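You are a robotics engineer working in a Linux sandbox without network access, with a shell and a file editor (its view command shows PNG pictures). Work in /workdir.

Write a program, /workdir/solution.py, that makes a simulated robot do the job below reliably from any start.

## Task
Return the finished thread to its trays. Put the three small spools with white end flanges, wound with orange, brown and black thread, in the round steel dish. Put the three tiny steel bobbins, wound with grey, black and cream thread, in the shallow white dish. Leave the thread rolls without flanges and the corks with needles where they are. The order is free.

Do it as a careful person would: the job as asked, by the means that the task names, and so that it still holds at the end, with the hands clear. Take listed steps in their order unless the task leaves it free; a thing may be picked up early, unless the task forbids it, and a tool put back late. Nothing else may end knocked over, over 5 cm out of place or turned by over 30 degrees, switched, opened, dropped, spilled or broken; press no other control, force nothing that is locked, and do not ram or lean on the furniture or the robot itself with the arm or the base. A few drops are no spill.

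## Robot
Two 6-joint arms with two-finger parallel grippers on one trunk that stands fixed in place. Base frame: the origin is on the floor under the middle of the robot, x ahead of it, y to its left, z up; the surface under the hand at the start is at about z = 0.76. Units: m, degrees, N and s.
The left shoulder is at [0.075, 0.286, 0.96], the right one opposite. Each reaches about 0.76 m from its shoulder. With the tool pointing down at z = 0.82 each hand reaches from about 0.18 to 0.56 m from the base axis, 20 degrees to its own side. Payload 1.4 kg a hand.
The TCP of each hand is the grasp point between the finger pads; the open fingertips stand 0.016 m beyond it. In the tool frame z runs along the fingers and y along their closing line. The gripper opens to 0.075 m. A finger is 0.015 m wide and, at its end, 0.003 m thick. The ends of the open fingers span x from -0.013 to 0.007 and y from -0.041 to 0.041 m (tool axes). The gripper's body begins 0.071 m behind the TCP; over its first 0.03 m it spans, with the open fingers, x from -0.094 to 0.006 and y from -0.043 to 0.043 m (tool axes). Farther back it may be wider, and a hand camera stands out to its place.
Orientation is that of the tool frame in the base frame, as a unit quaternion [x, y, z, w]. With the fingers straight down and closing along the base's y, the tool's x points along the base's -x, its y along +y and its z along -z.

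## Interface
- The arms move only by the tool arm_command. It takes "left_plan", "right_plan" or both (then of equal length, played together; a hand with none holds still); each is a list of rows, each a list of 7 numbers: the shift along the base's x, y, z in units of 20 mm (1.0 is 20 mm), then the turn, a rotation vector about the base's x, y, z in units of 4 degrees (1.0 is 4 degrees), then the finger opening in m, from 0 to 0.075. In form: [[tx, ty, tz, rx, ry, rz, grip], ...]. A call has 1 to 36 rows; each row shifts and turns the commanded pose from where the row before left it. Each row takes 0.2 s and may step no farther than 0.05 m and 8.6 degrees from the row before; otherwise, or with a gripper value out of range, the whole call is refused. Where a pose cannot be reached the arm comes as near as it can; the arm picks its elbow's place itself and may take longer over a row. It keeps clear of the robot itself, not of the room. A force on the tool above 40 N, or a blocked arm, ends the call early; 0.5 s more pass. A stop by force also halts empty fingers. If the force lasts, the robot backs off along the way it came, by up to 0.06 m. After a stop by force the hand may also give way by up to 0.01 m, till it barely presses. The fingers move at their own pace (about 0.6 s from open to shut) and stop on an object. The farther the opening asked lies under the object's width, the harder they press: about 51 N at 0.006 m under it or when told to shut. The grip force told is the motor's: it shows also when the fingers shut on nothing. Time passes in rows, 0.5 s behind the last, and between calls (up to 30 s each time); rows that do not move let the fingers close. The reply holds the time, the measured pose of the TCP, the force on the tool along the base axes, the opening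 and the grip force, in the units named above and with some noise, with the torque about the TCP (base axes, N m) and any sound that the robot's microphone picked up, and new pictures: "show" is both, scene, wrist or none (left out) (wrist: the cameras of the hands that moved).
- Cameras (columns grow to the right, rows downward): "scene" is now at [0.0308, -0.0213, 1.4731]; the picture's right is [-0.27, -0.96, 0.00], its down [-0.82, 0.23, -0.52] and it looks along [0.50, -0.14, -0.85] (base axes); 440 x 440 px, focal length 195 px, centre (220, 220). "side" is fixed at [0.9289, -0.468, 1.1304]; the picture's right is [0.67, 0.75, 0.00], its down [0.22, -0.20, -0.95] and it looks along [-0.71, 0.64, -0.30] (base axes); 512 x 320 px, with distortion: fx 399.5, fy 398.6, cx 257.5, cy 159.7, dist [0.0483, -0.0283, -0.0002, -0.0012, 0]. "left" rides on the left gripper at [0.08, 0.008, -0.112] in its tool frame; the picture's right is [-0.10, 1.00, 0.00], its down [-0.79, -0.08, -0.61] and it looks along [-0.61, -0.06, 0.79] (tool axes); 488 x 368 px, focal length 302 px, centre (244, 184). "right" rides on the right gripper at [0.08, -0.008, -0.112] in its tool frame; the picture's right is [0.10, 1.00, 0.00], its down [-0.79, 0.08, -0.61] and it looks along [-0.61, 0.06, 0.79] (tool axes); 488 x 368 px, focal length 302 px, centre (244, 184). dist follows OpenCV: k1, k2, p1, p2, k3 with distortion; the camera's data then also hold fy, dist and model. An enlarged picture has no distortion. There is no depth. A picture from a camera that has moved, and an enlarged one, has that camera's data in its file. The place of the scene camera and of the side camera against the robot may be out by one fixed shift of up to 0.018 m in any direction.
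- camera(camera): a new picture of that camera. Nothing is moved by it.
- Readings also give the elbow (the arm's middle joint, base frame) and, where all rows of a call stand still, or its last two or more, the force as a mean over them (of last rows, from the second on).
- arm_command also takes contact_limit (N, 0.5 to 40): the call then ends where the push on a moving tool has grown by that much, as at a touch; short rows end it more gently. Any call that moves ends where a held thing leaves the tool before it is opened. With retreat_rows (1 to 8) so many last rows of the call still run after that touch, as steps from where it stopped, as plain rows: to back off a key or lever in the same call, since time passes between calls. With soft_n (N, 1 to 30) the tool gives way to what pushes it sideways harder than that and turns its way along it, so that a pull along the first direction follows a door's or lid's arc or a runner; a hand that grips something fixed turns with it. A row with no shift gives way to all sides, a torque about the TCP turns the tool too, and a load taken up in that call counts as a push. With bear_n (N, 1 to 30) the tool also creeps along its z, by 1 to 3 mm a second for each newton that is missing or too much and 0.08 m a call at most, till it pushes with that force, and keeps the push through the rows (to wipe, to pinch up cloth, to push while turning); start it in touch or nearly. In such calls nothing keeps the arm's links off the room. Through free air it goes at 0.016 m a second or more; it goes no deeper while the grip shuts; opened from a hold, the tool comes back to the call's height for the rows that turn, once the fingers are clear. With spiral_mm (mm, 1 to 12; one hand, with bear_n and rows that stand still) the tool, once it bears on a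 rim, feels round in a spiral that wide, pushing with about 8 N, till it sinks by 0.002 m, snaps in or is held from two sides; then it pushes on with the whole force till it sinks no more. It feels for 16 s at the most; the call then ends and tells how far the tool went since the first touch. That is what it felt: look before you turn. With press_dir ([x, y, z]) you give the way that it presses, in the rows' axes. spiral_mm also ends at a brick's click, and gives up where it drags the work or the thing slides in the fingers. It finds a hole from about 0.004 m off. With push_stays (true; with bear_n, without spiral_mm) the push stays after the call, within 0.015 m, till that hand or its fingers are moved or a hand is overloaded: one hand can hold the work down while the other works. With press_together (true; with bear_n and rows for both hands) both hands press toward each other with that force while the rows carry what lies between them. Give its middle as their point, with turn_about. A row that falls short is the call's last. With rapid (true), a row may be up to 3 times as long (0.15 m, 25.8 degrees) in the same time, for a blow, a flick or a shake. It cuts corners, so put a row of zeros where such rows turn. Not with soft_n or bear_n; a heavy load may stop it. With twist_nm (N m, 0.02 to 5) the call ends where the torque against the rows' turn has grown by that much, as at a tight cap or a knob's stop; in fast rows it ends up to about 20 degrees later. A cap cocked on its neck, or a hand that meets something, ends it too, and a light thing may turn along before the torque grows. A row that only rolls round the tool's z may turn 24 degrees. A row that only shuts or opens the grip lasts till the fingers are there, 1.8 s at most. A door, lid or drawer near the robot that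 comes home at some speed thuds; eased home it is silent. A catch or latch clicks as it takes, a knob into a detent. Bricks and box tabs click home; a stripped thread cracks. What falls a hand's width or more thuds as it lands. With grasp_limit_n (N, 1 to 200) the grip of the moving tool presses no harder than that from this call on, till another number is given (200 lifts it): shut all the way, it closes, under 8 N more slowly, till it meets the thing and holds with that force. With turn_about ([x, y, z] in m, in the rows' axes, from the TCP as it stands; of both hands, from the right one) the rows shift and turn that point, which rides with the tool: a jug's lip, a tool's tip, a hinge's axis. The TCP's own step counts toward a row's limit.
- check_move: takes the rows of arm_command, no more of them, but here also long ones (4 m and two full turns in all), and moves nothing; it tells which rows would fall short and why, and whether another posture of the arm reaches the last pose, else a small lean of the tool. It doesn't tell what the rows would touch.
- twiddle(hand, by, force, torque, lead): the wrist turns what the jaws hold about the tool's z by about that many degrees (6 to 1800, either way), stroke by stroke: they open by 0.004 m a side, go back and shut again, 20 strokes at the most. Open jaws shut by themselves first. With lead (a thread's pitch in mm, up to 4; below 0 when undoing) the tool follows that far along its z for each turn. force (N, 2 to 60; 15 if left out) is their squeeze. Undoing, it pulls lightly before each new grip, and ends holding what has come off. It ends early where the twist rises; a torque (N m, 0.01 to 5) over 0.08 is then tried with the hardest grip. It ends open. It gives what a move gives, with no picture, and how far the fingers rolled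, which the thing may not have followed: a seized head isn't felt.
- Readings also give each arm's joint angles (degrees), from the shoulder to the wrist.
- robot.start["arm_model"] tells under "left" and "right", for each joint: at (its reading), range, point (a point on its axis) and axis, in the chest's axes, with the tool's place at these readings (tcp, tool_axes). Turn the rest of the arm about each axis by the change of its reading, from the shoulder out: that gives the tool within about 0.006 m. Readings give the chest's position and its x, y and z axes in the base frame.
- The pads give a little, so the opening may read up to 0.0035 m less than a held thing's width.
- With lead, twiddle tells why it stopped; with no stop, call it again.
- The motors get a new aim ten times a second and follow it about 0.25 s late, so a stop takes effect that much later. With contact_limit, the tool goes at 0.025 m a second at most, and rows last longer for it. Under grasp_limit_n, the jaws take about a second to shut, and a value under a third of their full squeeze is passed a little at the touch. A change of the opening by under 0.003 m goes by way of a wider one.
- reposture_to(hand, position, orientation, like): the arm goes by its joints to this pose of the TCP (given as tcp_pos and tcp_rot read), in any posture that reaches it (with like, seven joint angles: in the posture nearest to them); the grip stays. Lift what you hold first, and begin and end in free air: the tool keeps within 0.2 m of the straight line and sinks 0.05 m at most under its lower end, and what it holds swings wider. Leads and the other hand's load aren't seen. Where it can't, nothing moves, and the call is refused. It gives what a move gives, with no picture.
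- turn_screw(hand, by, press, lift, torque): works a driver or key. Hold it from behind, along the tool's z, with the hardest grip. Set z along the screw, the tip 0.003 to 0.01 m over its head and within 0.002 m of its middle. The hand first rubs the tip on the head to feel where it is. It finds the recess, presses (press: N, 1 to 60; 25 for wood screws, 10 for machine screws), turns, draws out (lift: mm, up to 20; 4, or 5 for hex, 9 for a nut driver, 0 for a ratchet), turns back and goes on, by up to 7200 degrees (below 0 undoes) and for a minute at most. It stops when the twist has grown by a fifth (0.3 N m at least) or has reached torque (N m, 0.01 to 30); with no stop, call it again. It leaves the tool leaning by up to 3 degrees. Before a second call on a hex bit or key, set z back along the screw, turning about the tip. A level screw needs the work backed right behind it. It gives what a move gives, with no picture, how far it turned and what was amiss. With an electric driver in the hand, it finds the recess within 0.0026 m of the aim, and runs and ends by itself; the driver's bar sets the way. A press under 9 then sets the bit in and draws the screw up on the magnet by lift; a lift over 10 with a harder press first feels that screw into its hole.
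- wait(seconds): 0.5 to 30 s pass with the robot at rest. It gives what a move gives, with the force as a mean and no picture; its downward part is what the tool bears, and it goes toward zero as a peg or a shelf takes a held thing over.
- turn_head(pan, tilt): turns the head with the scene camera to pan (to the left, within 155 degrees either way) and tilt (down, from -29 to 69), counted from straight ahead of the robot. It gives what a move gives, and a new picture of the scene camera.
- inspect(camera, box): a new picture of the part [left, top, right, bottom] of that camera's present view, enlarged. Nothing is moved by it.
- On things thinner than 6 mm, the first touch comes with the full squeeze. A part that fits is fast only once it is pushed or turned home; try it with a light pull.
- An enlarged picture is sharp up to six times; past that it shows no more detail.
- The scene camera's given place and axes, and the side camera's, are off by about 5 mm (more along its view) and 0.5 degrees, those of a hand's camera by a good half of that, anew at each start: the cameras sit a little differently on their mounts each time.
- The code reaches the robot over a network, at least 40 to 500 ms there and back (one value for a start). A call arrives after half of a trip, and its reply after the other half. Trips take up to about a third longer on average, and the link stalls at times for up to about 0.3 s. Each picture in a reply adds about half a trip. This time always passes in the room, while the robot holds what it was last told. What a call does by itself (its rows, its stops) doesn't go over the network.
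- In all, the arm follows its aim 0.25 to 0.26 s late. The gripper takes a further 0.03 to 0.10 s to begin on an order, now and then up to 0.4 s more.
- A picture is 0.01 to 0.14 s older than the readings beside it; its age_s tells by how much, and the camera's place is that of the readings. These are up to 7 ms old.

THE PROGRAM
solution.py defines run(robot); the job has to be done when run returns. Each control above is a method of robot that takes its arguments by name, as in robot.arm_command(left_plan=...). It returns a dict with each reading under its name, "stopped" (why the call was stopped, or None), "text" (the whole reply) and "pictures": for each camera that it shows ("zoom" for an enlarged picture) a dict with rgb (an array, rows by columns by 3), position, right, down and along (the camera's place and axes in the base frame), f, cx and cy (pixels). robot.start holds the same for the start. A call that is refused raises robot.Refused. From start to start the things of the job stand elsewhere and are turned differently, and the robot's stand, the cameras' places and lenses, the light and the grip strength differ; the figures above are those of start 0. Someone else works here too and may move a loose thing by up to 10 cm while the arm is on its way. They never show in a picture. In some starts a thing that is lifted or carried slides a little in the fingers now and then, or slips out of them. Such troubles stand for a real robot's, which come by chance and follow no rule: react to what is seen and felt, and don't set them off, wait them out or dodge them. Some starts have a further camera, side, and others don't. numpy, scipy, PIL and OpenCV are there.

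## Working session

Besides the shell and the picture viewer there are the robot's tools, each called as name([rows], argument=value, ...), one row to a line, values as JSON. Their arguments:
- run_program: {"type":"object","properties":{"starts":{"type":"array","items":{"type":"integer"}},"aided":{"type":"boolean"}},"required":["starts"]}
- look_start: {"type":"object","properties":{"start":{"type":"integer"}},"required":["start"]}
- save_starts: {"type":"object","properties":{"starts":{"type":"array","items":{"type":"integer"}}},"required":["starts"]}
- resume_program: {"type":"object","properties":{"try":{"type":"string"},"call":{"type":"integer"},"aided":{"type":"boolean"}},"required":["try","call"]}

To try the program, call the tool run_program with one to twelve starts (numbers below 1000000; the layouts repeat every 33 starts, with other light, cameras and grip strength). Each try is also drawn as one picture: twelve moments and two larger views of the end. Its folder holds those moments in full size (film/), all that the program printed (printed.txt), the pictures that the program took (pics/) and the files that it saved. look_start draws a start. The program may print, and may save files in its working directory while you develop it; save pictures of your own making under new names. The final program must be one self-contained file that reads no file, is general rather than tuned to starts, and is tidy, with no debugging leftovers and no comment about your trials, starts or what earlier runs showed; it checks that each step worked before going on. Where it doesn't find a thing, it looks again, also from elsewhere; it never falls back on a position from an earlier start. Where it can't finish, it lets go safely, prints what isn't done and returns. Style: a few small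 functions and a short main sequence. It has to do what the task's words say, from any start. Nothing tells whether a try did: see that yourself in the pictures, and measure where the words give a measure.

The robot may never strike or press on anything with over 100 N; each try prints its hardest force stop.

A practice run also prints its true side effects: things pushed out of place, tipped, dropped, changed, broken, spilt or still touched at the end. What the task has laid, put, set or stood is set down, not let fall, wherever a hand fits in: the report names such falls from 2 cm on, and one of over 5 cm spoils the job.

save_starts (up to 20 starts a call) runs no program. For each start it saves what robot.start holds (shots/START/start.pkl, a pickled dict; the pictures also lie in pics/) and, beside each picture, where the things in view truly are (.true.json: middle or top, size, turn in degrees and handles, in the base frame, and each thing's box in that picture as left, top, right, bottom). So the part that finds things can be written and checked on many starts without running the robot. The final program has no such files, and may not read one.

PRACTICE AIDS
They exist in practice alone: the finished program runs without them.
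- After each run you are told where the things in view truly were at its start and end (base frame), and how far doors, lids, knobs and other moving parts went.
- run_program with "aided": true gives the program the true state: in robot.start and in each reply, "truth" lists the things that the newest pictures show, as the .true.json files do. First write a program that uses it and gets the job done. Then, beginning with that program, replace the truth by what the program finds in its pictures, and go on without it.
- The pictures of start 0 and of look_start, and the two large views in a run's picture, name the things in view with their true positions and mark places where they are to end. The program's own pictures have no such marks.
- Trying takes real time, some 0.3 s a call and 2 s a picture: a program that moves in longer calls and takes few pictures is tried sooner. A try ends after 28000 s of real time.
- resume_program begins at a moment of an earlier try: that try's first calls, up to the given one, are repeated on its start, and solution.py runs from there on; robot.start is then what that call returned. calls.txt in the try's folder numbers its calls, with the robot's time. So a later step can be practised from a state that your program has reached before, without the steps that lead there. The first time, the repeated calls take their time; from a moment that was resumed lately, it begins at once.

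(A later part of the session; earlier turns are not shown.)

```bash
cd /workdir && sed -n 1,420p solution.py
```

```text
"""Put the flanged spools in the steel dish and the bobbins in the white dish.

Each round the head looks at the table from two sides, which gives a height map and the things on it.
One reel is then carried over; the hand finds its true place by matching its camera against that map.
"""
from contextlib import suppress
from dataclasses import dataclass, replace
from functools import cached_property

import cv2
import numpy as np
from scipy import ndimage
from scipy.optimize import least_squares
from scipy.spatial.transform import Rotation

TABLE = 0.76
UP = np.array([0.0, 0.0, 1.0])

COUNT = 3                     # reels of each kind; a reel is a spool or a bobbin
ROUNDS = 22                   # most rounds of looking and carrying
TRIES = 5                     # most grasps at one reel
DETOUR = 6                    # planning cost of leaving a reel on the table for the other hand
LIKELY, CERTAIN = 6.7, 9.5    # scores of a reel's match in the head's pictures
FAMILIAR = 0.27               # least agreement of a hand's picture with the map
OUTLOOKS = ((40, 58), (-40, 58), (55, 66), (-55, 66))  # pan and tilt of the head

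PIXEL = 0.0008
VOXEL = 0.002
MAP_CORNER = np.array([0.75, 0.38])
MAP_SHAPE = (740, 950)
FULL, NEAR, FAR = (0, 360), (-90, 90), (70, 290)  # parts of a ring, in degrees from the side of the eye

DOWN = np.diag([-1.0, 1.0, -1.0])         # the tool's axes with the fingers straight down
CLOSING = np.array([0.0, 1.0, 0.0])       # in tool axes
WRIST = np.array([-0.044, 0, -0.1664])    # in tool axes
WIGGLE = np.array([(-0.0017, 0.0022, -0.0065), (0, 1, 0.3)])  # shift and turn: outward, aside, up
SWINGS = (0, 0, 1.1, -1.1, 0.85, -0.7, 0.55, -0.4, 0)

# A finger in tool axes, y counted from its pad: its edge as the hand's camera sees it,
# and its cross sections as (z, x of its back, thickness).
FINGER_EDGE = np.array([(6, 15.5, -31.4), (6, 7.6, -12.9), (6, 2.3, 15.1),
                        (4.9, 0.4, 16), (-7.5, 0.4, 16), (-36.1, 0.4, -24.3)]) / 1000
FINGER_SECTIONS = np.array([(-62, -94, 22), (-47, -94, 22), (-32, -48, 16), (-13, -28, 8), (16, -7.5, 3)]) / 1000


class Trouble(Exception):
    """A step did not work."""


# ---------------------------------------------------------------- geometry

def frame(rotation=np.eye(3), position=(0, 0, 0)):
    pose = np.eye(4)
    pose[:3, :3], pose[:3, 3] = rotation, position
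    return pose


def twist(values):
    """The frame for a rotation vector followed by a shift."""
    return frame(Rotation.from_rotvec(values[:3]).as_matrix(), values[3:])


def norm(vector):
    return np.linalg.norm(vector, axis=-1)


def dot(a, b):
    return np.sum(a * b, axis=-1)


def unit(vector):
    return vector / (norm(vector)[..., None] + 1e-12)


def segments(line):
    """The points of a line as pairs of segment ends."""
    return np.repeat(line, 2, axis=0)[1:-1]


def arc(radius, height, span, count):
    turn = np.radians(np.linspace(*span, count))
    return np.c_[radius * np.cos(turn), radius * np.sin(turn), np.full(count, height)]


def best_of(score, spread, tries=300, rounds=8):
    """The values, within about spread of zero, that score best. score takes many rows of values at once."""
    rng = np.random.default_rng(0)
    elite = np.zeros((1, len(spread)))
    for step in np.geomspace(1, 0.04, rounds):
        values = np.r_[elite, rng.choice(elite, tries) + step * rng.normal(0, spread, (tries, len(spread)))]
        scores = score(values)
        elite = values[np.argsort(-scores)[:tries // 25]]
    return elite[0], scores.max()


def attitude(pose):
    """The tool's axes for a pose (x, y, z, yaw, lean, pitch); with all angles zero the fingers point down."""
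    return Rotation.from_euler("ZXY", pose[..., 3:]).as_matrix() @ DOWN


def carried(pose, points):
    """Where points given in tool axes are at a pose."""
    return pose[..., None, :3] + points @ np.swapaxes(attitude(pose), -1, -2)


def raised(pose, height):
    return pose + np.multiply.outer(height, np.eye(6)[2])


def backed(pose, distance):
    """The pose drawn upward along the finger pads."""
    upward = -attitude(pose * [1, 1, 1, 1, 1, 0])[..., 2]
    return pose + distance * upward @ np.eye(3, 6)


# ---------------------------------------------------------------- the things

@dataclass(frozen=True)
class Kind:
    """A round thing.

    rings are its edges as (radius, place along the axis, arc in sight); a hand's picture is shrunk by its scales
    to find them. A reel has the radius of its thread, a dish the (radius, height) of its floor.
    faint is the least score of a match in the head's pictures, likeness the least in a hand's.
    """
    name: str
    radius: float
    length: float
    rings: tuple = ()
    scales: tuple = (1, 2, 4)
    thread: float = 0.0
    floor: tuple = ()
    faint: float = 0.25
    likeness: float = 0.26

    @cached_property
    def strokes(self):
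        lines = [arc(radius, place, span, 3 + int(np.ptp(span) * radius ** 0.5 * 0.9))
                 for radius, place, span in self.rings]
        for y in (-self.thread, self.thread) if self.thread else ():
            ends = [0, y, -0.4 * self.length], [0, y, 0.3 * self.length]
            lines.append(np.linspace(*ends, 2 + int(self.length / 0.004)))
        return np.concatenate([segments(line) for line in lines])


SPOOL = Kind("spool", 0.017, 0.0495, scales=(2, 3), thread=0.0158, faint=7.2, rings=(
    (0.0163, 0.0247, FULL), (0.0035, 0.0247, FULL),
    (0.0166, 0.0195, NEAR), (0.015, -0.020, NEAR), (0.0167, -0.0241, NEAR)))
BOBBIN = Kind("bobbin", 0.0104, 0.011, scales=(1,), thread=0.009, faint=5.3, rings=(
    (0.0103, 0.0053, FULL), (0.0027, 0.0053, FULL), (0.0104, -0.005, NEAR)))
STEEL_DISH = Kind("steel dish", 0.075, 0.042, floor=(0.062, 0.014), rings=((0.0752, 0.020, FULL),))
WHITE_DISH = Kind("white dish", 0.055, 0.024, floor=(0.030, 0.0085), likeness=0.36, rings=(
    (0.0545, 0.0115, FULL), (0.0305, -0.005, FAR)))
BARE_TABLE = Kind("table", 0.04, 0, floor=(0.04, 0))
HOME = {SPOOL: STEEL_DISH, BOBBIN: WHITE_DISH}


@dataclass(eq=False)
class Thing:
    kind: Kind
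    centre: np.ndarray
    axis: np.ndarray
    score: float = 0.0

    def outline(self, eye):
        """Segments along the edges that show from eye."""
        sight = eye - self.centre
        axis = self.axis * np.copysign(1, dot(self.axis, sight))[..., None]
        aside = unit(np.cross(axis, sight))
        return self.centre[..., None, :] + self.kind.strokes @ np.stack([np.cross(aside, axis), aside, axis], axis=-2)

    def extent(self, direction):
        """How far the thing reaches from its centre in a direction."""
        along = np.abs(dot(self.axis, direction)).clip(0, 1)
        return along * self.kind.length / 2 + np.sqrt(1 - along ** 2) * self.kind.radius

    def covers(self, points, margin):
        along = (points - self.centre) @ self.axis
        across = norm(points - self.centre - along[..., None] * self.axis)
        return (np.abs(along) < self.kind.length / 2 + margin) & (across < self.kind.radius + margin)

    def surface(self, step):
        """Points all over a reel, or over the inside of a dish."""
        radius, half = self.kind.radius, self.kind.length / 2
        profile = [(0, -half), (radius, -half), (radius, half), (0, half)]
        if self.kind.floor:
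            floor = np.array(self.kind.floor) - [0, half]
            profile = [floor, (radius - 0.002, half), (radius, half)]
        rings = []
        for r, z in subdivided(np.array(profile), step):
            turn = np.linspace(0, 2 * np.pi, int(2 * np.pi * r / step) + 1, endpoint=False)
            rings.append(np.c_[np.full(len(turn), z), r * np.cos(turn), r * np.sin(turn)])
        return self.centre + np.concatenate(rings) @ [self.axis, *np.linalg.svd([self.axis])[2][1:]]


def subdivided(line, step):
    parts = [np.linspace(a, b, int(norm(b - a) / step) + 1, endpoint=False) for a, b in zip(line, line[1:])]
    return np.concatenate(parts + [line[-1:]])


# ---------------------------------------------------------------- pictures

def blur(image, sigma):
    return cv2.GaussianBlur(image, (0, 0), sigma)


def sample(image, pixels):
    grid = np.float32(pixels - 0.5).reshape(-1, pixels.shape[-2], 2)
    return cv2.remap(image, grid, None, cv2.INTER_CUBIC).reshape(pixels.shape[:-1] + image.shape[2:])


def texture(rgb):
    """Fine detail at even contrast, whatever the exposure."""
    grey = np.log(rgb.mean(axis=2, dtype=np.float32) + 20)
    detail = blur(grey, 0.8) - blur(grey, 3)
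    return detail / np.sqrt(blur(detail ** 2, 3) + 0.015 ** 2)


def hatching(rgb):
    """How strongly thin lines show round each pixel."""
    grey = cv2.cvtColor(rgb, cv2.COLOR_RGB2GRAY)
    return np.sqrt(blur(np.log((grey + 20.0) / (cv2.medianBlur(grey, 9) + 20.0)) ** 2, 3))


@dataclass
class View:
    rgb: np.ndarray
    pose: np.ndarray
    f: float
    centre: np.ndarray
    clear: np.ndarray = None

    @staticmethod
    def of(picture):
        axes = np.column_stack([picture["right"], picture["down"], picture["along"]])
        centre = np.array([picture["cx"], picture["cy"]])
        return View(picture["rgb"], frame(axes, picture["position"]), picture["f"], centre)

    @property
    def eye(self):
        return self.pose[:3, 3]

    @cached_property
    def edges(self):
        """Sharp edges by their doubled angle, so that it does not matter which side is the lighter."""
        image = blur(np.log(np.float32(self.rgb) + 40), 0.6)
        gx, gy = cv2.Scharr(image, -1, 1, 0) / 32, cv2.Scharr(image, -1, 0, 1) / 32
        power = (gx ** 2 + gy ** 2).mean(axis=2)
        field = np.dstack([(gy ** 2 - gx ** 2).mean(axis=2), (-2 * gx * gy).mean(axis=2)])
        field /= (power + blur(power, 2) + 0.015 ** 2)[..., None] / 2
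        return field - blur(field, 5)

    def moved(self, change):
        return replace(self, pose=change @ self.pose)

    def shrunk(self, factor):
        rgb, clear = (cv2.resize(image, None, fx=1 / factor, fy=1 / factor, interpolation=cv2.INTER_AREA)
                      for image in (self.rgb, self.clear))
        return View(rgb, self.pose, self.f / factor, self.centre / factor, clear)

    def project(self, points):
        local = (points - self.eye) @ self.pose[:3, :3]
        return local[..., :2] / np.maximum(local[..., 2:], 0.005) * self.f + self.centre

    def at_height(self, pixels, z):
        rays = (pixels - self.centre) / self.f @ self.pose[:3, :2].T + self.pose[:3, 2]
        return self.eye + rays * ((z - self.eye[2]) / rays[..., 2])[..., None]

    def uncovered(self, bodies, margin):
        """Which pixels are more than margin away from the silhouettes of these sets of points."""
        mask = np.ones(self.rgb.shape[:2], np.float32)
        for points in bodies:
            cv2.fillConvexPoly(mask, cv2.convexHull(np.int32(self.project(points))), 0)
        return cv2.erode(mask, np.ones((2 * margin + 1,) * 2))

    def drawn(self, strokes):
        """Where segments lie in the picture, and their doubled directions weighted by length."""
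        ends = self.project(strokes)
        first, last = ends[..., 0::2, :], ends[..., 1::2, :]
        dx, dy = np.moveaxis(last - first, -1, 0)
        length = np.sqrt(dx * dx + dy * dy) + 1e-9
        weight = 1 / (length * length.sum(axis=-1, keepdims=True))
        return (first + last) / 2, np.stack([(dx * dx - dy * dy) * weight, 2 * dx * dy * weight], axis=-1)

    def evidence(self, strokes):
        """The edges under the segments, and the segments' directions weighted by how much of them is in clear sight."""
        pixels, directions = self.drawn(strokes)
        if self.clear is not None:
            directions *= sample(self.clear, pixels)[..., None]
            directions /= np.sqrt(norm(directions).sum(axis=-1) + 0.001)[..., None, None]
        return sample(self.edges, pixels), directions

    def agreement(self, strokes):
        return np.multiply(*self.evidence(strokes)).sum(axis=(-1, -2))

    def support(self, thing):
        """How well a thing's outline agrees in the direction where it agrees least."""
        edges, directions = self.evidence(thing.outline(self.eye))
        weights = np.c_[directions, -directions].clip(0)
        return np.min(dot(edges, unit(directions)) @ weights / (weights.sum(axis=0) + 0.001))


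def top_view(tiles):
    """Join pictures taken from one place into one that looks straight down on the table."""
    eye = tiles[0].eye
    top = View(None, frame([[0, -1, 0], [-1, 0, 0], [0, 0, -1]], eye),
               (eye[2] - TABLE) / PIXEL, (MAP_CORNER - eye[:2])[::-1] / PIXEL)
    corners = np.float32([[200, 200], [700, 200], [700, 600], [200, 600]])
    total = np.zeros(MAP_SHAPE + (4,), np.float32)
    for tile in tiles:
        seen = np.float32(tile.project(top.at_height(corners, TABLE)))
        warp = cv2.getPerspectiveTransform(seen - 0.5, corners - 0.5)
        fade = np.sqrt(np.outer(*map(np.hanning, tile.rgb.shape[:2])))[..., None]
        weighted = np.float32(np.dstack([tile.rgb * fade, fade]))
        total += cv2.warpPerspective(weighted, warp, MAP_SHAPE[::-1], flags=cv2.INTER_CUBIC)
    top.rgb = np.uint8(np.clip(total[..., :3] / np.maximum(total[..., 3:], 0.001), 0, 255))
    return top


def height_map(tops):
    """Height over the table for each pixel of the first view, and how well the views agree there."""
    first, second = (texture(top.rgb) for top in tops)
    levels = np.arange(-0.016, 0.090, 0.002)
    baseline = (tops[0].eye - tops[1].eye)[1::-1] / PIXEL
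    heights, best, total = np.zeros((3,) + MAP_SHAPE, np.float32)
    for level in levels:
        shift = baseline * level / (tops[0].eye[2] - TABLE - level)
        other = cv2.warpAffine(second, np.c_[np.eye(2), shift], MAP_SHAPE[::-1], flags=cv2.INTER_LANCZOS4)
        match = blur(first * other, 2.5) / (blur(first ** 2 + other ** 2, 2.5) / 2 + 0.1)
        match = (2 * match + blur(match, 8)) / 3
        heights[match > best] = level
        best, total = np.maximum(best, match), total + match
    heights, trust = cv2.medianBlur(heights, 5), np.minimum(best, best - total / len(levels) + 0.2)
    if np.mean(trust > 0.5) < 0.1:
        raise Trouble("the head's two views do not match")
    return heights - float(np.percentile(heights[trust > 0.5], range(3, 13)).mean()), trust


# ---------------------------------------------------------------- finding things

def resting(kind, xy):
    """The ways in which a thing can rest on the table at xy."""
    turns = np.radians(np.arange(0, 180, 7.5)) if kind.thread else []
    lying = [Thing(kind, np.r_[xy, TABLE + kind.radius], np.array([np.cos(t), np.sin(t), 0])) for t in turns]
    return lying + [Thing(kind, np.r_[xy, TABLE + kind.length / 2], UP)]


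def stencil(thing, view, pad):
    pixels, directions = view.drawn(thing.outline(view.eye))
    cols, rows = np.rint(pixels - view.project(thing.centre) + pad).astype(int).T
    image = np.zeros((2 * pad + 1, 2 * pad + 1, 2), np.float32)
    np.add.at(image, (rows, cols), directions)
    image = blur(image, 1)
    return image / np.linalg.norm(image)


def candidates(kind, top, count, allowed=np.ones(MAP_SHAPE), block=200, overlap=10):
    """The places in a top view that look most like the outline of this kind, as it shows in each block."""
    pad = int((kind.radius + kind.length / 2) / PIXEL) + 12
    edges = np.pad(top.edges, ((pad, pad), (pad, pad), (0, 0)))
    found = []
    for row in range(0, MAP_SHAPE[0], block - overlap):
        for col in range(0, MAP_SHAPE[1], block - overlap):
            window = edges[row:row + block + 2 * pad, col:col + block + 2 * pad]
            poses = resting(kind, top.at_height(np.array([col, row]) + block / 2, TABLE)[:2])
            scores = np.array([cv2.matchTemplate(window, stencil(pose, top, pad), cv2.TM_CCORR) for pose in poses])
            best = scores.max(axis=0) * allowed[row:row + block, col:col + block]
            for r, c in np.argwhere((best == ndimage.maximum_filter(best, 11)) & (best > 0)):
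                pose = poses[scores[:, r, c].argmax()]
                centre = top.at_height(np.array([col + c, row + r]) + 0.5, pose.centre[2])
                found.append(replace(pose, centre=centre, score=best[r, c]))
    return sorted(found, key=lambda thing: -thing.score)[:count]


def fitted(thing, views, shift, depth, turn, tries, pivot=None):
    """The thing shifted and turned, by about these amounts, till its outline lies best on the edges in the views."""
    axes = np.array([[1, 0, 0], [0, 1, 0], unit(views[0].eye - thing.centre)]) * [[shift], [shift], [depth]]
    lever = np.zeros(3) if pivot is None else thing.centre - pivot

    def varied(x):
        spin = turn * x[..., 3:]
        return replace(thing, centre=thing.centre + x[..., :3] @ axes + np.cross(spin, lever),
                       axis=unit(thing.axis + np.cross(spin, thing.axis)))

    def score(x):
        return np.mean([view.agreement(varied(x).outline(view.eye)) for view in views], axis=0) - 0.01 * norm(x) ** 2

    best, value = best_of(score, np.ones(6), tries, 8 + tries // 400)
    return replace(varied(best), score=value)


def find_dish(kind, tops, depth=0.0002):
    fits = [fitted(guess, tops, 0.002, depth, 0, 500) for guess in candidates(kind, tops[0], 6)]
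    dish = max(fits, key=lambda fit: fit.score)
    if dish.score < kind.faint:
        raise Trouble(f"the {kind.name} is not in sight")
    return dish


def align_pair(tops, pans):
    """Corrections for both head poses, from the error of the mount that makes matching rays meet."""
    sift = cv2.SIFT_create(3000)
    images = [np.uint8(np.clip(128 + 50 * texture(top.rgb), 0, 255)) for top in tops]
    (keys_a, looks_a), (keys_b, looks_b) = (sift.detectAndCompute(image, None) for image in images)
    good = [m for m, other in cv2.BFMatcher().knnMatch(looks_a, looks_b, 2) if m.distance < 0.7 * other.distance]
    if len(good) < 20:
        raise Trouble("the head's two views do not match")
    pixels = np.array([(keys_a[m.queryIdx].pt, keys_b[m.trainIdx].pt) for m in good]) + 0.5
    pixels = pixels[norm(pixels[:, 0] - pixels[:, 1]) < 80]
    heads = [twist([0, 0, np.radians(pan), *top.eye]) for top, pan in zip(tops, pans)]

    def corrections(mount):
        return [head @ twist([*mount[:2], 0, *mount[2:], 0]) @ np.linalg.inv(head) for head in heads]

    def misses(mount):
        a, b = (tops[i].moved(change).at_height(pixels[:, i], TABLE) for i, change in enumerate(corrections(mount)))
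        gap = (a - b) / PIXEL
        return np.r_[gap[:, 0], np.median(gap[:, 1]), mount / 0.05]

    mount = np.zeros(4)
```

```bash
cd /workdir && sed -n 420,800p solution.py
```

```text
    mount = np.zeros(4)
    for loss in ("soft_l1", "cauchy"):
        mount = least_squares(misses, mount, loss=loss, f_scale=0.5, x_scale=0.01).x
    return corrections(mount)


def level_pair(tops):
    """Corrections that give the white dish its known size and stand it on the table."""
    z = np.mean([find_dish(WHITE_DISH, [top], depth=0.02).centre[2] for top in tops])
    level = frame(position=(TABLE + WHITE_DISH.length / 2 - z) * UP)
    sideways = [find_dish(WHITE_DISH, [top.moved(level)]).centre[1] for top in tops]
    return [frame(position=[0, np.mean(sideways) - y, 0]) @ level for y in sideways]


class Head:
    def __init__(self, robot):
        self.robot, self.outlooks = robot, {}

    def tiles(self, pan, tilt):
        """Enlarged pictures that cover the table in front of the robot."""
        whole = View.of(self.robot.turn_head(pan=pan, tilt=tilt)["pictures"]["scene"])
        size, side = len(whole.rgb), int(whole.f * 0.48)
        spots = whole.project(np.mgrid[0.2:0.73:20j, -0.33:0.35:25j, TABLE:TABLE:1j].reshape(3, -1).T).clip(0, size)
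        cells, counts = np.unique((spots - spots.min(axis=0)) // (0.88 * side), axis=0, return_counts=True)
        corners = (spots.min(axis=0) + (0.88 * cells[counts > 3] - 0.06) * side).clip(0, size - side)
        boxes = [[x, y, x + side, y + side] for x, y in corners.astype(int).tolist()]
        return [View.of(self.robot.inspect(camera="scene", box=box)["pictures"]["zoom"]) for box in boxes]

    def survey(self, pan, tilt, delivered):
        sides = self.tiles(pan, tilt), self.tiles(-pan, tilt)

        def tops(changes):
            return [top_view([tile.moved(change) for tile in tiles]) for tiles, change in zip(sides, changes)]

        corrections, earliest = self.outlooks.get((pan, tilt), (None, None))
        if corrections is None:
            aligned = align_pair(tops([frame(), frame()]), (pan, -pan))
            corrections = np.matmul(level_pair(tops(aligned)), aligned)
        views = tops(corrections)
        scene = Scene(views, earliest or views[0], delivered)
        self.outlooks.setdefault((pan, tilt), (corrections, views[0]))
        return scene


class Scene:
    """What the head sees: the table's relief, the dish for each kind of reel, and the reels."""

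    def __init__(self, tops, earliest, delivered):
        self.tops, self.delivered = tops, delivered
        heights, self.trust = height_map(tops)
        self.heights = heights.clip(0) * (self.trust > 0.45)
        pixels = np.dstack(np.indices(MAP_SHAPE)[::-1]) + 0.5
        self.points = np.float32(tops[0].at_height(pixels, TABLE + self.heights))
        self.flat = np.float32(tops[0].at_height(pixels, TABLE + 0.015))
        self.changed = blur((texture(tops[0].rgb) - texture(earliest.rgb)) ** 2, 6) > 0.7
        self.dishes = {kind: find_dish(dish, tops) for kind, dish in HOME.items()}
        self.trust *= tops[0].uncovered([self.dishes[SPOOL].surface(0.01)], 0)  # steel mirrors what is round it
        self.matches, self.reels = {}, []
        bumps = cv2.morphologyEx(self.heights, cv2.MORPH_TOPHAT, np.ones((45, 45)))
        self.find_reels(SPOOL, blur(self.heights, 6) > 0.014)
        self.find_reels(BOBBIN, (blur(bumps, 3) > 0.005) & (blur(self.heights, 3) < 0.028))

    def find_reels(self, kind, right_height):
        """Add the matches for this kind. Less proof is asked in its dish and where the picture has changed."""
        top = self.tops[0]
        in_dish = top.uncovered([self.dishes[kind].surface(0.01)], 0) == 0
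        unclaimed = top.uncovered([reel.surface(0.005) for reel in self.reels], 4)
        odds = np.where(self.changed | in_dish, 1.5, right_height) * unclaimed
        guesses = [self.grounded(guess) for guess in candidates(kind, top, 48, odds)]
        fits = [fitted(guess, self.tops, 0.0015, 0.002, 0.1, 200) for guess in guesses]
        for guess, reel in zip(guesses, fits):
            end_in_sight = abs(reel.axis @ unit(top.eye - reel.centre))
            support = np.mean([view.support(reel) for view in self.tops])
            reel.score = guess.score * (0.5 + support) * (0.8 + 0.4 * end_in_sight)
        found = self.matches[kind] = []
        for reel in sorted(fits, key=lambda reel: -reel.score):
            if not any(other.covers(reel.centre, 0.004) for other in found):
                found.append(self.grounded(reel))
        brought = list(filter(self.at_home, found))[:min(self.delivered[kind], COUNT - 1)]
        self.reels += [reel for reel in found if reel.score > LIKELY or reel in brought]

    def grounded(self, reel):
        """The reel levelled, and shifted along the line of sight till it rests on what it is seen against."""
        top, slope = self.tops[0], abs(reel.axis[2])
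        reel = replace(reel, axis=unit(reel.axis * [1, 1, 0]) if slope < 0.25 else UP if slope > 0.95 else reel.axis)
        z = TABLE + self.ground(reel) + reel.extent(UP)
        return replace(reel, centre=top.at_height(top.project(reel.centre), z))

    def ground(self, reel):
        """The height over the table of the dish's floor or the board under a reel."""
        for dish in self.dishes.values():
            if dish.covers(reel.centre, 0):
                return dish.kind.floor[1]
        ring = reel.centre + arc(reel.kind.radius + reel.kind.length / 2, 0, FULL, 40)
        height = float(np.percentile(sample(self.heights, self.tops[0].project(ring)), 30))
        return height if 0.008 < height < 0.018 else 0

    def at_home(self, reel):
        dish = self.dishes[reel.kind]
        return norm((reel.centre - dish.centre)[:2]) < dish.kind.radius - 0.01

    def count(self, kind):
        return sum(reel.score > LIKELY and self.at_home(reel) for reel in self.matches[kind])

    def strays(self, kind):
        return [reel for reel in self.matches[kind] if reel.score > kind.faint and not self.at_home(reel)]

    def shortfall(self):
        """What is not done yet, in words."""
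        outside = {kind: sum(reel.score > CERTAIN for reel in self.strays(kind)) for kind in HOME}
        return "; ".join(f"{self.count(kind)} of {COUNT} {kind.name}s in the {dish.name}, {outside[kind]} outside it"
                         for kind, dish in HOME.items() if self.count(kind) < COUNT or outside[kind])

    def room(self, without=None):
        """The free room between the known things, the bunches of needles and the rest of the relief."""
        top = self.tops[0]
        things = filter(None, (*self.dishes.values(), *self.reels, without))
        surfaces = {thing: thing.surface(VOXEL / 2) for thing in things}
        unknown = top.uncovered(surfaces.values(), 3)
        bodies = ndimage.grey_opening(ndimage.percentile_filter((self.heights * unknown)[::2, ::2], 33, 7), 6)
        needles = self.needles(unknown)[::2, ::2] & (ndimage.maximum_filter(bodies, 25) < 0.033)
        heights = np.maximum(ndimage.maximum_filter(bodies, 5) * (bodies > 0.004), 0.029 * needles)
        clutter = top.at_height(2 * np.argwhere(heights)[:, ::-1] + 0.5, TABLE + heights[heights > 0])
        surfaces.pop(without, None)
        return Room(np.concatenate([clutter, *surfaces.values()]))

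    def needles(self, where):
        """Patches of thin lines that fit no single height, followed out to their ends."""
        lines = hatching(self.tops[0].rgb) * where
        tangled = blur(np.float32(lines * (0.8 - self.trust) > 0.04), 7) > 0.7
        on_table = (self.trust > 0.55) & (self.heights < 0.008)
        return ndimage.binary_dilation(tangled, iterations=35, mask=(lines > 0.1) & ~on_table)

    @cached_property
    def landmarks(self):
        grey = np.log(self.tops[0].rgb.mean(axis=2, dtype=np.float32) + 40)
        corners = cv2.goodFeaturesToTrack(blur(grey, 1), 1500, 0.002, 9, mask=np.uint8(self.trust > 0.55), blockSize=9)
        return corners[:, 0].astype(int)

    def overlay(self, view, ground, shrink):
        """A hand's view laid over the map: its pixel for each place, where it sees clearly, the detail in both."""
        pixels = np.float32(view.project(ground[::shrink, ::shrink]))
        usable = sample(view.clear, pixels) > 0.9
        seen = texture(sample(blur(view.rgb, 0.4 * shrink), pixels)) * usable
        return pixels, usable, seen, texture(blur(self.tops[0].rgb, 0.4 * shrink)[::shrink, ::shrink])

    def likeness(self, view):
        """How well a hand's view agrees with the map; near ground counts the most."""
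        _, usable, seen, known = self.overlay(view, self.points, 2)
        weights = usable * (self.trust[::2, ::2] > 0.45) / norm(self.points[::2, ::2] - view.eye).clip(0.12) ** 1.5
        return dot(unit((weights * seen).ravel()), unit((weights * known).ravel()))

    def sightings(self, view, ground, shrink, half, reach):
        """Rows of a landmark's point and the pixel where the view shows it, sought near where it should be."""
        pixels, usable, seen, known = self.overlay(view, ground, shrink)
        found = []
        for col, row in self.landmarks // shrink:
            if usable[row, col]:
                patch, window = (cv2.getRectSubPix(image, (2 * size + 1,) * 2, (float(col), float(row)))
                                 for image, size in ((known, half), (seen, half + reach)))
                _, best, _, at = cv2.minMaxLoc(cv2.matchTemplate(window, patch, cv2.TM_CCORR))
                if best > 0.35 * np.sum(patch ** 2):
                    spot = np.add([at], (col, row)) - reach + 0.5
                    found.append([*self.points[row * shrink, col * shrink], *sample(pixels, spot)[0]])
        return np.float64(found).reshape(-1, 5)

    def located(self, view):
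        """A hand's view at the place that agrees best with the map, out of several that its landmarks suggest."""
        def refined(guess, reach):
            for *search, tolerance in ((2, 10, reach, 6), (1, 11, 12, 3), (1, 9, 4, 2)):
                guess = resected(view, self.sightings(guess, self.points, *search), tolerance)
            return guess

        rough = self.sightings(view, self.flat, 2, 10, 35)
        near = rough[norm(rough[:, :3] - view.eye) < 0.3]
        guesses = [view, refined(view, 8), *(refined(resected(view, rows, 8), 20) for rows in (rough, near))]
        best = max(guesses, key=self.likeness)
        return max(best, refined(best, 8), key=self.likeness)


def resected(view, sightings, tolerance):
    """The view placed so that as many of the sighted points as possible fall on their pixels; unmoved if too few do."""
    if len(sightings) < 12:
        return view
    points, pixels = sightings[:, :3], sightings[:, 3:]
    ok, _, _, kept = cv2.solvePnPRansac((points - view.eye) @ view.pose[:3, :3], (pixels - view.centre) / view.f,
                                        np.eye(3), None, iterationsCount=3000, confidence=0.9999,
                                        reprojectionError=tolerance / view.f, flags=cv2.SOLVEPNP_AP3P)
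    if not ok or len(kept) < 10:
        return view

    def placed(x):
        return replace(view, pose=view.pose @ twist(x))

    def misses(x, kept):
        doubt = np.tile(x / np.repeat([0.1, 0.02], 3), tolerance + 2)
        return np.r_[(placed(x).project(points[kept]) - pixels[kept]).ravel(), doubt]

    x = least_squares(misses, np.zeros(6), args=(kept.ravel(),), x_scale=0.01).x
    return placed(least_squares(misses, x, args=(slice(None),), loss="cauchy", f_scale=tolerance / 3, x_scale=0.01).x)


# ---------------------------------------------------------------- planning

def gripper_parts(opening, step=0.005):
    """Points over the two fingers, the body and the camera, in tool axes."""
    z = np.arange(0.016, -0.062, -step)
    back, thickness = (np.interp(z, FINGER_SECTIONS[:, 0], FINGER_SECTIONS[:, i]) for i in (1, 2))
    finger = np.concatenate([subdivided(np.array([(0.006, 0, h), (0.006, t, h), (b, t, h), (b, 0, h)]), step + t / 2)
                             for h, b, t in zip(z, back, thickness)]) + [0, opening / 2, 0]
    body = np.mgrid[-0.1:0.012:9j, -0.048:0.048:7j, -0.11:-0.066:2j].reshape(3, -1).T
    camera = np.mgrid[0.072:0.108:3j, -0.022:0.022:3j, -0.14:-0.107:2j].reshape(3, -1).T
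    return finger, finger * [1, -1, 1], body, camera


SHUT = np.concatenate(gripper_parts(0))
SPREAD = np.concatenate(gripper_parts(1)) - SHUT


def gripper(opening):
    return SHUT + np.multiply.outer(opening, SPREAD)


class Room:
    """How far each place over the table is from the nearest obstacle; below zero inside one."""

    def __init__(self, points):
        self.shape = np.r_[np.array(MAP_SHAPE) * PIXEL / VOXEL, 60].astype(int)
        self.relief = np.zeros(self.shape[:2], np.float32)
        np.maximum.at(self.relief, self.cells(points)[:2], points[:, 2] - TABLE)
        layers = []
        for z in (np.arange(self.shape[2]) + 0.5) * VOXEL:
            beside = (cv2.distanceTransform(np.uint8(self.relief < z), cv2.DIST_L2, 5) - 0.5) * VOXEL
            layer = np.float32(np.where(self.relief < z, beside, z - self.relief))
            layers.append(np.minimum(layer, layers[-1] + 1.5 * VOXEL) if layers else layer)
        self.distances = np.dstack(layers)

    def cells(self, points):
        index = (points - [*MAP_CORNER, TABLE]) / [-VOXEL, -VOXEL, VOXEL]
        return tuple(np.moveaxis(index.astype(int).clip(0, self.shape - 1), -1, 0))

    def clearance(self, points):
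        return self.distances[self.cells(points)].min(axis=-1)

    def bare_spot(self):
        """A free part of the table that both hands reach."""
        spots = np.mgrid[0.3:0.5:21j, -0.08:0.08:17j, TABLE:TABLE:1j].reshape(3, -1).T
        merit = self.clearance(spots[:, None]).clip(0, 0.055) - 0.05 * norm(spots - spots.mean(axis=0))
        return Thing(BARE_TABLE, spots[merit.argmax()], UP)

    def leeway(self, pose, opening):
        """The gripper's clearance at a pose and on the last of its way there."""
        return np.min([self.clearance(carried(backed(pose, d), gripper(opening))) for d in (0, 0.025)], axis=0)


def beyond(value, limit, scale):
    return (np.maximum(value - limit, 0) / scale) ** 2


def tight(clearance):
    return beyond(0.009, clearance, 0.004)


@dataclass
class Plan:
    hand: "Hand"
    thing: Thing
    pose: np.ndarray
    opening: float
    cost: float


def plan_grasp(hand, room, reel, yaw):
    """The best way to take the reel with the hand turned to about this yaw."""
    height = reel.extent(UP)
    bite = np.clip(height - 0.006, 0.003, 0.011)
    lowest = reel.centre[2] - 0.3 * height - 0.7 * bite
    sizes = np.array([2 * reel.kind.radius, reel.kind.length])

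    def plan(x):
        pose = np.r_[reel.centre, yaw, 0, 0] + x[..., :3] @ np.eye(3, 6, 3)
        tool = attitude(pose)
        pose[..., :3] -= tool @ [-0.002, 0, 0.016 - bite]
        width = 2 * reel.extent(tool[..., 1])
        opening = np.minimum(width + 0.014 + np.abs(x[..., 3]), 0.075)
        play = (opening - width) / 2
        lift = (lowest - carried(pose, gripper(opening))[..., 2].min(axis=-1)).clip(0)
        facing = np.abs(tool[..., 1] @ reel.axis)
        pose = raised(pose, lift + 0.003 * facing)  # flat ends can be held higher, clear of a loose thread end
        askew = np.minimum(facing ** 2, 1 - facing ** 2) / 0.2 ** 2
        leeway = np.minimum(room.leeway(pose, opening), room.clearance(carried(pose, gripper(width))))
        behind = room.clearance(carried(pose, gripper(opening)[..., SHUT[:, 2] < -0.03, :]))
        cost = (tight(leeway) + (0.021 - leeway).clip(0) / 0.003 + 2 * tight(behind) + 1.5 * tight(play) + play / 0.025
                + askew + (lift / (0.4 * height)) ** 2 + 3.4 * (width / sizes.min() - 1) ** 2
                + norm(x[..., 1:3] / [0.3, 0.6]) ** 2 + hand.strain(raised(backed(pose, 0.03), 0.04)))
        return Plan(hand, reel, pose, opening, cost)

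    return plan(best_of(lambda x: -plan(x).cost, [0.4, 0.25, 0.35, 0.004])[0])


def plan_release(hand, scene, room, load, site):
    """The best way to set the load, given in tool axes, down on the floor of a site."""
    radius, floor = site.kind.floor[0], site.centre[2] - site.kind.length / 2 + site.kind.floor[1]
    opening = min(2 * load.extent(CLOSING) + 0.008, 0.075)
    hull = load.surface(0.4 * load.kind.radius)
    others = [(reel.centre - site.centre)[:2] for reel in scene.reels if site.covers(reel.centre, 0)]

    def plan(x):
        pose = np.r_[site.centre, 0, 0, 0] + x * [1, 1, 0, 1, 1, 1]
        tool = attitude(pose)
        pose[..., :3] -= tool @ load.centre
        lowest = [carried(pose, points)[..., 2].min(axis=-1) - floor for points in (hull, gripper(opening))]
        lift = np.abs(x[..., 2]) + 0.004 - np.minimum(*lowest)
        pose = raised(pose, lift)
        gap, axis, off_centre = lowest[0] + lift, tool @ load.axis, norm(x[..., :2])
        landed, slope = carried(raised(pose, 0.004 - gap), hull), axis[..., 2]
        ends = [norm(x[..., :2] + side * load.kind.length * axis[..., :2]) for side in (-0.67, 0.67)]
        cost = (0.5 * tight(room.leeway(pose, opening)) + tight(room.clearance(landed) + 0.003)
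                + hand.strain(raised(pose, 0.06)) + (gap / 0.007) ** 2
                + np.minimum(slope ** 2, 1 - slope ** 2) * load.kind.length / 0.005 + 2 * norm(x[..., 4:]) ** 2
                + beyond(np.max([*ends, off_centre + load.kind.radius], axis=0), radius, 0.002))
        if scene.delivered[load.kind] < COUNT - 1:  # leave room for the next ones
            cost += 6 * (0.6 - off_centre / radius).clip(0)
        if len(others) == 1:
            cost += (norm(x[..., :2] - others[0]).clip(2 * load.kind.radius) - 2.5 * load.kind.radius) / 0.01
        return Plan(hand, site, pose, opening, cost + DETOUR * (site.kind == BARE_TABLE))

    return plan(best_of(lambda x: -plan(x).cost, [radius / 2.5, radius / 2.5, 0.004, 1.2, 0.35, 0.3], 1000, 12)[0])


def in_hand(reel, pose):
    tool = attitude(pose)
    return replace(reel, centre=(reel.centre - pose[:3]) @ tool * [1, 0, 1], axis=reel.axis @ tool)


def choose_release(hand, scene, room, load, origin=None):
    """Into the load's dish; onto a bare spot if it has to be wiped off, or if only the other hand gets to the dish."""
    spot = room.bare_spot()
    direct = plan_release(hand, scene, room, load, spot if hand.sticky else scene.dishes[load.kind])
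    if direct.cost < DETOUR or origin is not None and spot.covers(origin, 0.03):
        return direct
    return min(direct, plan_release(hand, scene, room, load, spot), key=lambda plan: plan.cost)


def attempts(reel, history):
    return [plan for plan in history if plan.thing.kind == reel.kind and reel.covers(plan.thing.centre, 0)]


def choose_grasp(hands, scene, room, reel, history):
    """The grasp that makes taking the reel and putting it down the easiest.
    After a miss it is a little deeper, and rather from another side or with the other hand."""
    def effort(grasp):
        alike = sum(norm((old.pose - grasp.pose)[:4] * [1, 1, 1, 0.03]) < 0.015 for old in misses)
        return grasp.cost + 3 * alike + 3 * sum(old.hand is grasp.hand for old in misses)

    def whole_effort(grasp):
        return effort(grasp) + 2 * choose_release(grasp.hand, scene, room, in_hand(reel, grasp.pose), reel.centre).cost

    misses = attempts(reel, history)
    yaws = np.arctan2(reel.axis[1], reel.axis[0] + 1e-9) % (np.pi / 2) + np.arange(-2, 2) * np.pi / 2
    grasps = sorted((plan_grasp(hand, room, reel, yaw) for hand in hands for yaw in yaws), key=effort)
    best = min(grasps[:5], key=whole_effort)
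    return replace(best, pose=raised(best.pose, -0.0015 * len(misses)))


def order(reel):
    """Spools from near to far; then the bobbins, the flat and the far ones while their dish has the most room."""
    if reel.kind == SPOOL:
        return 0, reel.centre[0]
    return 1, abs(reel.axis[2]) < 0.5, -reel.centre[0]


def choose_reel(scene, history):
    """The next reel to fetch, if any: the first in order of the least tried ones.
    A match needs the more proof, the fuller its set is by the deliveries and by what is seen in the dish."""
    def tries(reel):
        return len(attempts(reel, history))

    def proof(reel):
        return reel.score - 0.5 * tries(reel)
```

```bash
cd /workdir && sed -n 800,1110p solution.py
```

```text
    reels = []
    for kind in HOME:
        for rank, reel in enumerate(sorted(scene.strays(kind), key=proof, reverse=True)):
            doubts = sum(rank + count >= COUNT for count in (scene.delivered[kind], scene.count(kind)))
            if proof(reel) > (0, LIKELY, CERTAIN)[doubts] and tries(reel) < (TRIES if reel.score > LIKELY else 1):
                reels.append(reel)
    reels.sort(key=lambda reel: (reel.score < LIKELY, tries(reel), order(reel)))
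    return reels[0] if reels else None


# ---------------------------------------------------------------- moving

class Hand:
    """An arm and its gripper. Poses are true ones: the readings, corrected by what the hand's camera saw."""

    def __init__(self, robot, side):
        self.robot, self.side, self.reading = robot, side, robot.start
        self.shoulder = np.r_[robot.start["arm_model"][side]["point"][0][:2], 0] + robot.start["chest position"]
        self.offset, self.skew = self.usual = np.zeros(3), Rotation.identity()
        self.opening, self.load, self.sticky, self.anchored = self.width, None, False, False
        self.mount = self.find_mount(View.of(robot.start["pictures"][side]))

    @property
    def width(self):
        return min(self.reading[f"{self.side}_gripper_width"], 0.075)

    @property
    def tool(self):
        rotation = self.skew * Rotation.from_quat(self.reading[f"{self.side}_tcp_rot"])
        return frame(rotation.as_matrix(), self.offset + self.reading[f"{self.side}_tcp_pos"])

    @property
    def pose(self):
        return np.r_[self.tool[:3, 3], Rotation.from_matrix(self.tool[:3, :3] @ DOWN).as_euler("ZXY")]

    def find_mount(self, view):
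        """Where the camera sits on the tool, from where it sees the fingers."""
        view = view.moved(np.linalg.inv(self.tool))
        edge = segments(subdivided(FINGER_EDGE + [0, self.width / 2, 0], 0.002))
        edges, axes = np.r_[edge, edge * [1, -1, 1]], view.pose[:3, :3].T
        shift, _ = best_of(lambda x: view.agreement(edges - x[:, None] @ axes), [0.004, 0.004, 0.009], 4000, 12)
        return view.pose @ frame(position=shift)

    def stretch(self, pose):
        """How much farther elbow and wrist let the arm stretch at a pose, the wrist's roll and the arm's direction."""
        tool = self.skew.inv().as_matrix() @ attitude(pose)
        wrist = pose[..., :3] - self.offset + tool @ WRIST - self.shoulder
        outward = unit(wrist * [1, 1, 0])
        aside = np.cross(UP, outward)
        hinge = unit(np.cross(aside, tool[..., 2]))
        link = np.cross(hinge, aside)
        arm = wrist - 0.074 * link - 0.02 * outward
        bend = np.arcsin(unit(arm)[..., 2]) - np.arcsin(dot(link, outward))
        slack = 0.516 * np.cos(np.maximum(bend - 0.14, 0.2)) - norm(arm)
        return slack, np.arccos(dot(hinge, tool[..., 0]).clip(-1, 1)), outward

    def strain(self, pose):
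        """The cost of a pose that takes the arm to its limits or its camera too low."""
        slack, roll, _ = self.stretch(pose)
        camera_height = attitude(pose)[..., 2, :] @ self.mount[:3, 3]
        return (beyond(0.035, slack, 0.025) + beyond(0.01, slack, 0.003) + beyond(roll, 1.83, 0.05)
                + beyond(np.abs(pose[..., 3]), 2.6, 0.05) + beyond(0.062, camera_height, 0.014))

    def reachable(self, path):
        """The path, drawn in where it would overstretch the arm; further in the midst of a turn."""
        slack, _, outward = self.stretch(path)
        turning = np.abs(path[:, 3] - path[[0, -1], 3:4]).min(axis=0).clip(0, 1)
        return path + np.minimum(slack - 0.025 * turning, 0)[:, None] * outward @ np.eye(3, 6)

    def command(self, rows, **options):
        plan = {f"{self.side}_plan": [[*map(float, row), float(self.opening)] for row in rows]}
        self.reading = self.robot.arm_command(**plan, grasp_limit_n=8, **options)
        if self.load and self.width < 0.003:
            self.load, self.sticky = None, False
            raise Trouble("the fingers are empty")
        if self.reading["stopped"]:
            raise Trouble(f"the {self.side} arm was stopped: {self.reading['stopped']}")

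    def grip(self, opening):
        self.opening = min(opening, 0.075)
        self.command(np.zeros((3, 6)))

    def let_go(self):
        """Open, draw back and feel that the fingers are empty. A load that clung before is wiped off on the table."""
        load, self.load = self.load, None
        self.grip(self.width + 0.0045)
        if self.sticky:
            self.wipe()
        self.ease_up()
        self.grip(self.width + 0.0045)
        self.move(raised(backed(self.pose, 0.045), 0.011), step=0.008)
        self.grip(0)
        self.sticky = self.width > 0.005
        if self.sticky:
            self.load = load
            raise Trouble(f"the {load.kind.name} clings to a finger")

    def ease_up(self):
        """Pull upward till the joints' friction gives, so that the hand does not dip as it draws back."""
        height = self.pose[2]
        for _ in range(7):
            if self.pose[2] < height + 0.0015:
                self.command([(0, 0, 0.15, 0, 0, 0)])

    def wipe(self):
        pressed, stroke = raised(self.pose, -0.012), 0.024 * unit(self.tool[:2, 1]) @ np.eye(2, 6)
        self.opening = min(self.width + 0.03, 0.075)
        self.move(pressed, pressed + stroke, pressed - stroke, raised(pressed, 0.012), step=0.008)

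    def move(self, *goals, step=0.03):
        """Go through the goals, and end with a fading wiggle that frees the joints from their friction."""
        scale = np.repeat([1, 0.3], 3)
        path = subdivided(np.array([self.pose, *goals]) * scale, step) / scale
        path[1:] = self.reachable(path)[1:]
        tools = self.skew.inv() * Rotation.from_matrix(attitude(path))
        steps = np.c_[np.diff(path[:, :3], axis=0), (tools[1:] * tools[:-1].inv()).as_rotvec(degrees=True)]
        outward = self.stretch(path[-1])[2]
        wiggle = np.outer(np.diff(SWINGS), WIGGLE @ [outward, np.cross(UP, outward), UP])
        rows = np.r_[steps, wiggle] / np.repeat([0.02, 4], 3)
        for first in range(0, len(rows), 36):
            self.command(rows[first:first + 36])

    def shift(self, goal, tolerance=0.002, tries=2):
        """Go slowly to the goal without turning; tells what is still missing."""
        for _ in range(tries):
            if norm((goal - self.pose)[:3]) > tolerance:
                self.move(np.r_[goal[:3], self.pose[3:]], step=0.008)
        return (goal - self.pose)[:3]

    def lower(self, goal):
        """Go down to the goal in short steps; back up at once if something holds the hand."""
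        start = self.pose
        for point in (*subdivided(np.array([start, np.r_[goal[:3], start[3:]]]), 0.019)[1:], goal):
            missing = self.shift(point, tries=1)
            if norm(missing) > 0.008:
                self.shift(start - np.pad(missing, (0, 3)), tries=1)
                raise Trouble("something is in the fingers' way")

    def travel(self, room, goal):
        """Draw back as high as needed to clear what is on the way, then go over the goal."""
        body = np.concatenate([gripper(max(self.width, self.opening)), *self.held()])
        path = np.linspace(backed(self.pose, max(goal[2] - self.pose[2], 0)), goal, 25)
        path[:, 2] = max(goal[2], self.pose[2])
        while room.clearance(carried(self.reachable(path), body)).min() < 0.025 and path[0, 2] < TABLE + 0.14:
            path = raised(path, 0.005)
        self.shift(path[0], 0.008)
        self.move(path[-1])
        if norm((self.pose - path[-1])[:3]) > 0.04:
            raise Trouble(f"the {self.side} arm does not get there")

    def held(self):
        return [self.load.surface(0.005)] if self.load else []

    def park(self):
        """Go up and aside, out of the head's view, and keep only the correction that the map gave."""
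        (self.offset, self.skew), self.anchored = self.usual, False
        rest = np.array([0.33, np.copysign(0.37, self.shoulder[1]), TABLE + 0.13, 0, 0, 0])
        if self.pose[2] < TABLE + 0.075:
            self.shift(backed(self.pose, 0.03), tries=1)
        if norm((self.pose - rest)[:3]) > 0.04:
            self.move(np.r_[self.pose[:2], max(self.pose[2], rest[2]), self.pose[3:]], rest)
        if norm((self.pose - rest)[:3]) > 0.04:
            position = raised(rest, 0.02)[:3].tolist()
            self.reading = self.robot.reposture_to(hand=self.side, position=position, orientation=[0, 1, 0, 0])

    def correct(self, tool):
        """Take this for the tool's true frame, unless the readings cannot be that far out."""
        offset = self.offset + (tool - self.tool)[:3, 3]
        skew = Rotation.from_matrix(tool[:3, :3] @ self.tool[:3, :3].T) * self.skew
        if norm(offset) > 0.046 or skew.magnitude() > np.radians(13):
            raise Trouble("the hand's camera does not know this place")
        self.offset, self.skew = offset, skew

    def look(self):
        """A new picture, with the camera's place in tool axes."""
        self.command(np.zeros((1, 6)), show="wrist")
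        view = replace(View.of(self.reading["pictures"][self.side]), pose=self.mount)
        return replace(view, clear=view.uncovered([*gripper_parts(self.width)[:3], *self.held()], 7))

    def locate(self, scene, view):
        """Correct the hand's pose by where a view lies in the map, if it is clearly found there."""
        located = scene.located(view.moved(self.tool))
        if scene.likeness(located) > FAMILIAR:
            with suppress(Trouble):
                self.correct(located.pose @ np.linalg.inv(self.mount))
                self.anchored, self.usual = True, (self.offset, self.skew)

    def align(self, thing, view):
        """Make sure that the thing is where the head saw it, and correct the hand's pose by its outline."""
        freedom, least = (0.007, 0.006, 0.05), thing.kind.likeness
        if thing.kind in HOME:
            freedom = (0.003, 0.0005, 0) if self.anchored else (0.006, 0.003, 0)
            least += 0.2 * (thing.score < LIKELY)
        views = [view.shrunk(scale).moved(self.tool) for scale in thing.kind.scales]
        seen = fitted(thing, views, *freedom, 1600, carried(self.pose, WRIST)[0])
        if seen.score < least:
            raise Trouble(f"the {thing.kind.name} is not where it was")
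        change = twist([*np.cross(seen.axis, thing.axis), *thing.centre]) @ frame(position=-seen.centre)
        self.correct(change @ self.tool)

    def aim_at(self, scene, thing):
        view = self.look()
        if thing.kind not in HOME.values():
            self.locate(scene, view)
        if thing.kind != BARE_TABLE:
            self.align(thing, view)


# ---------------------------------------------------------------- the job

def pick_up(hand, scene, room, grasp):
    reel, near = grasp.thing, backed(grasp.pose, 0.03)
    hand.opening = grasp.opening
    hand.travel(room, raised(near, 0.04))
    for height in (0.04, 0.01):
        hand.move(raised(near, height))
        hand.aim_at(scene, reel)
    hand.shift(backed(grasp.pose, 2 * reel.extent(UP) + 0.002), 0.0015)
    hand.aim_at(scene, reel)
    hand.shift(backed(grasp.pose, 2 * reel.extent(UP) + 0.001), 0.002)
    hand.lower(grasp.pose)
    hand.load = in_hand(reel, hand.pose)
    hand.grip(0)
    sizes = np.array([2 * reel.kind.radius, reel.kind.length, 2 * hand.load.extent(CLOSING)])
    if np.abs(sizes - hand.width).min() > 0.005:
        hand.let_go()
        raise Trouble(f"the fingers did not close on the {reel.kind.name}")
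    hand.sticky = hand.width < 0.88 * sizes.min()  # a fingertip is wedged into the reel


def put_down(hand, scene, room, release):
    hand.travel(room, raised(release.pose, 0.045))
    for height in (0.045, 0.03):
        hand.move(raised(release.pose, height), step=0.015)
        hand.aim_at(scene, release.thing)
    for height in (0.025, 0):
        hand.shift(raised(release.pose, height), tries=1)
    hand.shift(np.r_[hand.pose[:2], release.pose[2:]], 0.008, tries=1)
    if norm((hand.pose - release.pose)[:3]) > 0.016:
        raise Trouble(f"the {hand.load.kind.name} does not get down")
    hand.let_go()


def look_around(head, hands, history):
    """Survey the table, from further outlooks till one clearly shows a reel to fetch or the job done."""
    def conclusive(scene):
        if reel := choose_reel(scene, history):
            return reel.score > (LIKELY if delivered[reel.kind] < COUNT else CERTAIN)
        return min(delivered.values()) >= COUNT and not scene.shortfall()

    def promise(scene):
        reel = choose_reel(scene, history)
        return reel.score if reel else not scene.shortfall()

    for hand in hands:
        hand.park()
    delivered = {kind: sum(plan.thing.kind == dish for plan in history) for kind, dish in HOME.items()}
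    scenes = []
    for outlook in OUTLOOKS:
        with suppress(Trouble):
            scenes.append(scene := head.survey(*outlook, delivered))
            if any(hand.load for hand in hands) or conclusive(scene):
                return scene
    if not scenes:
        raise Trouble("the dishes are not in sight")
    return max(scenes, key=promise)


def carry_one(hands, scene, history):
    """Put down the reel that a hand still holds, or else fetch the next one. Tells whether there was one."""
    hand, origin = max(hands, key=lambda hand: bool(hand.load)), None
    reel = None if hand.load else choose_reel(scene, history)
    room = scene.room(reel)
    if reel:
        grasp = choose_grasp(hands, scene, room, reel, history)
        hand, origin = grasp.hand, reel.centre
        history.append(grasp)
        pick_up(hand, scene, room, grasp)
    if not hand.load:
        return False
    release = choose_release(hand, scene, room, hand.load, origin)
    put_down(hand, scene, room, release)
    history.append(release)
    return True


def stand_clear(hand, scene):
    """Leave what the hand still holds on the bare table, and take the hand away."""
    with suppress(Trouble, hand.robot.Refused):
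        if hand.load:
            room = scene.room()
            put_down(hand, scene, room, plan_release(hand, scene, room, hand.load, room.bare_spot()))
    with suppress(Trouble, hand.robot.Refused):
        hand.park()


def run(robot):
    head, hands = Head(robot), [Hand(robot, side) for side in ("left", "right")]
    scene, history = None, []
    for _ in range(ROUNDS):
        try:
            scene = look_around(head, hands, history)
            if not carry_one(hands, scene, history):
                break
        except (Trouble, robot.Refused) as trouble:
            print(f"Looking again: {trouble}")
    for hand in hands:
        stand_clear(hand, scene)
    shortfall = scene.shortfall() if scene else "the dishes were not found"
    print(f"Not seen to be done: {shortfall}" if shortfall else "Done: all spools and bobbins are in their dishes")
```

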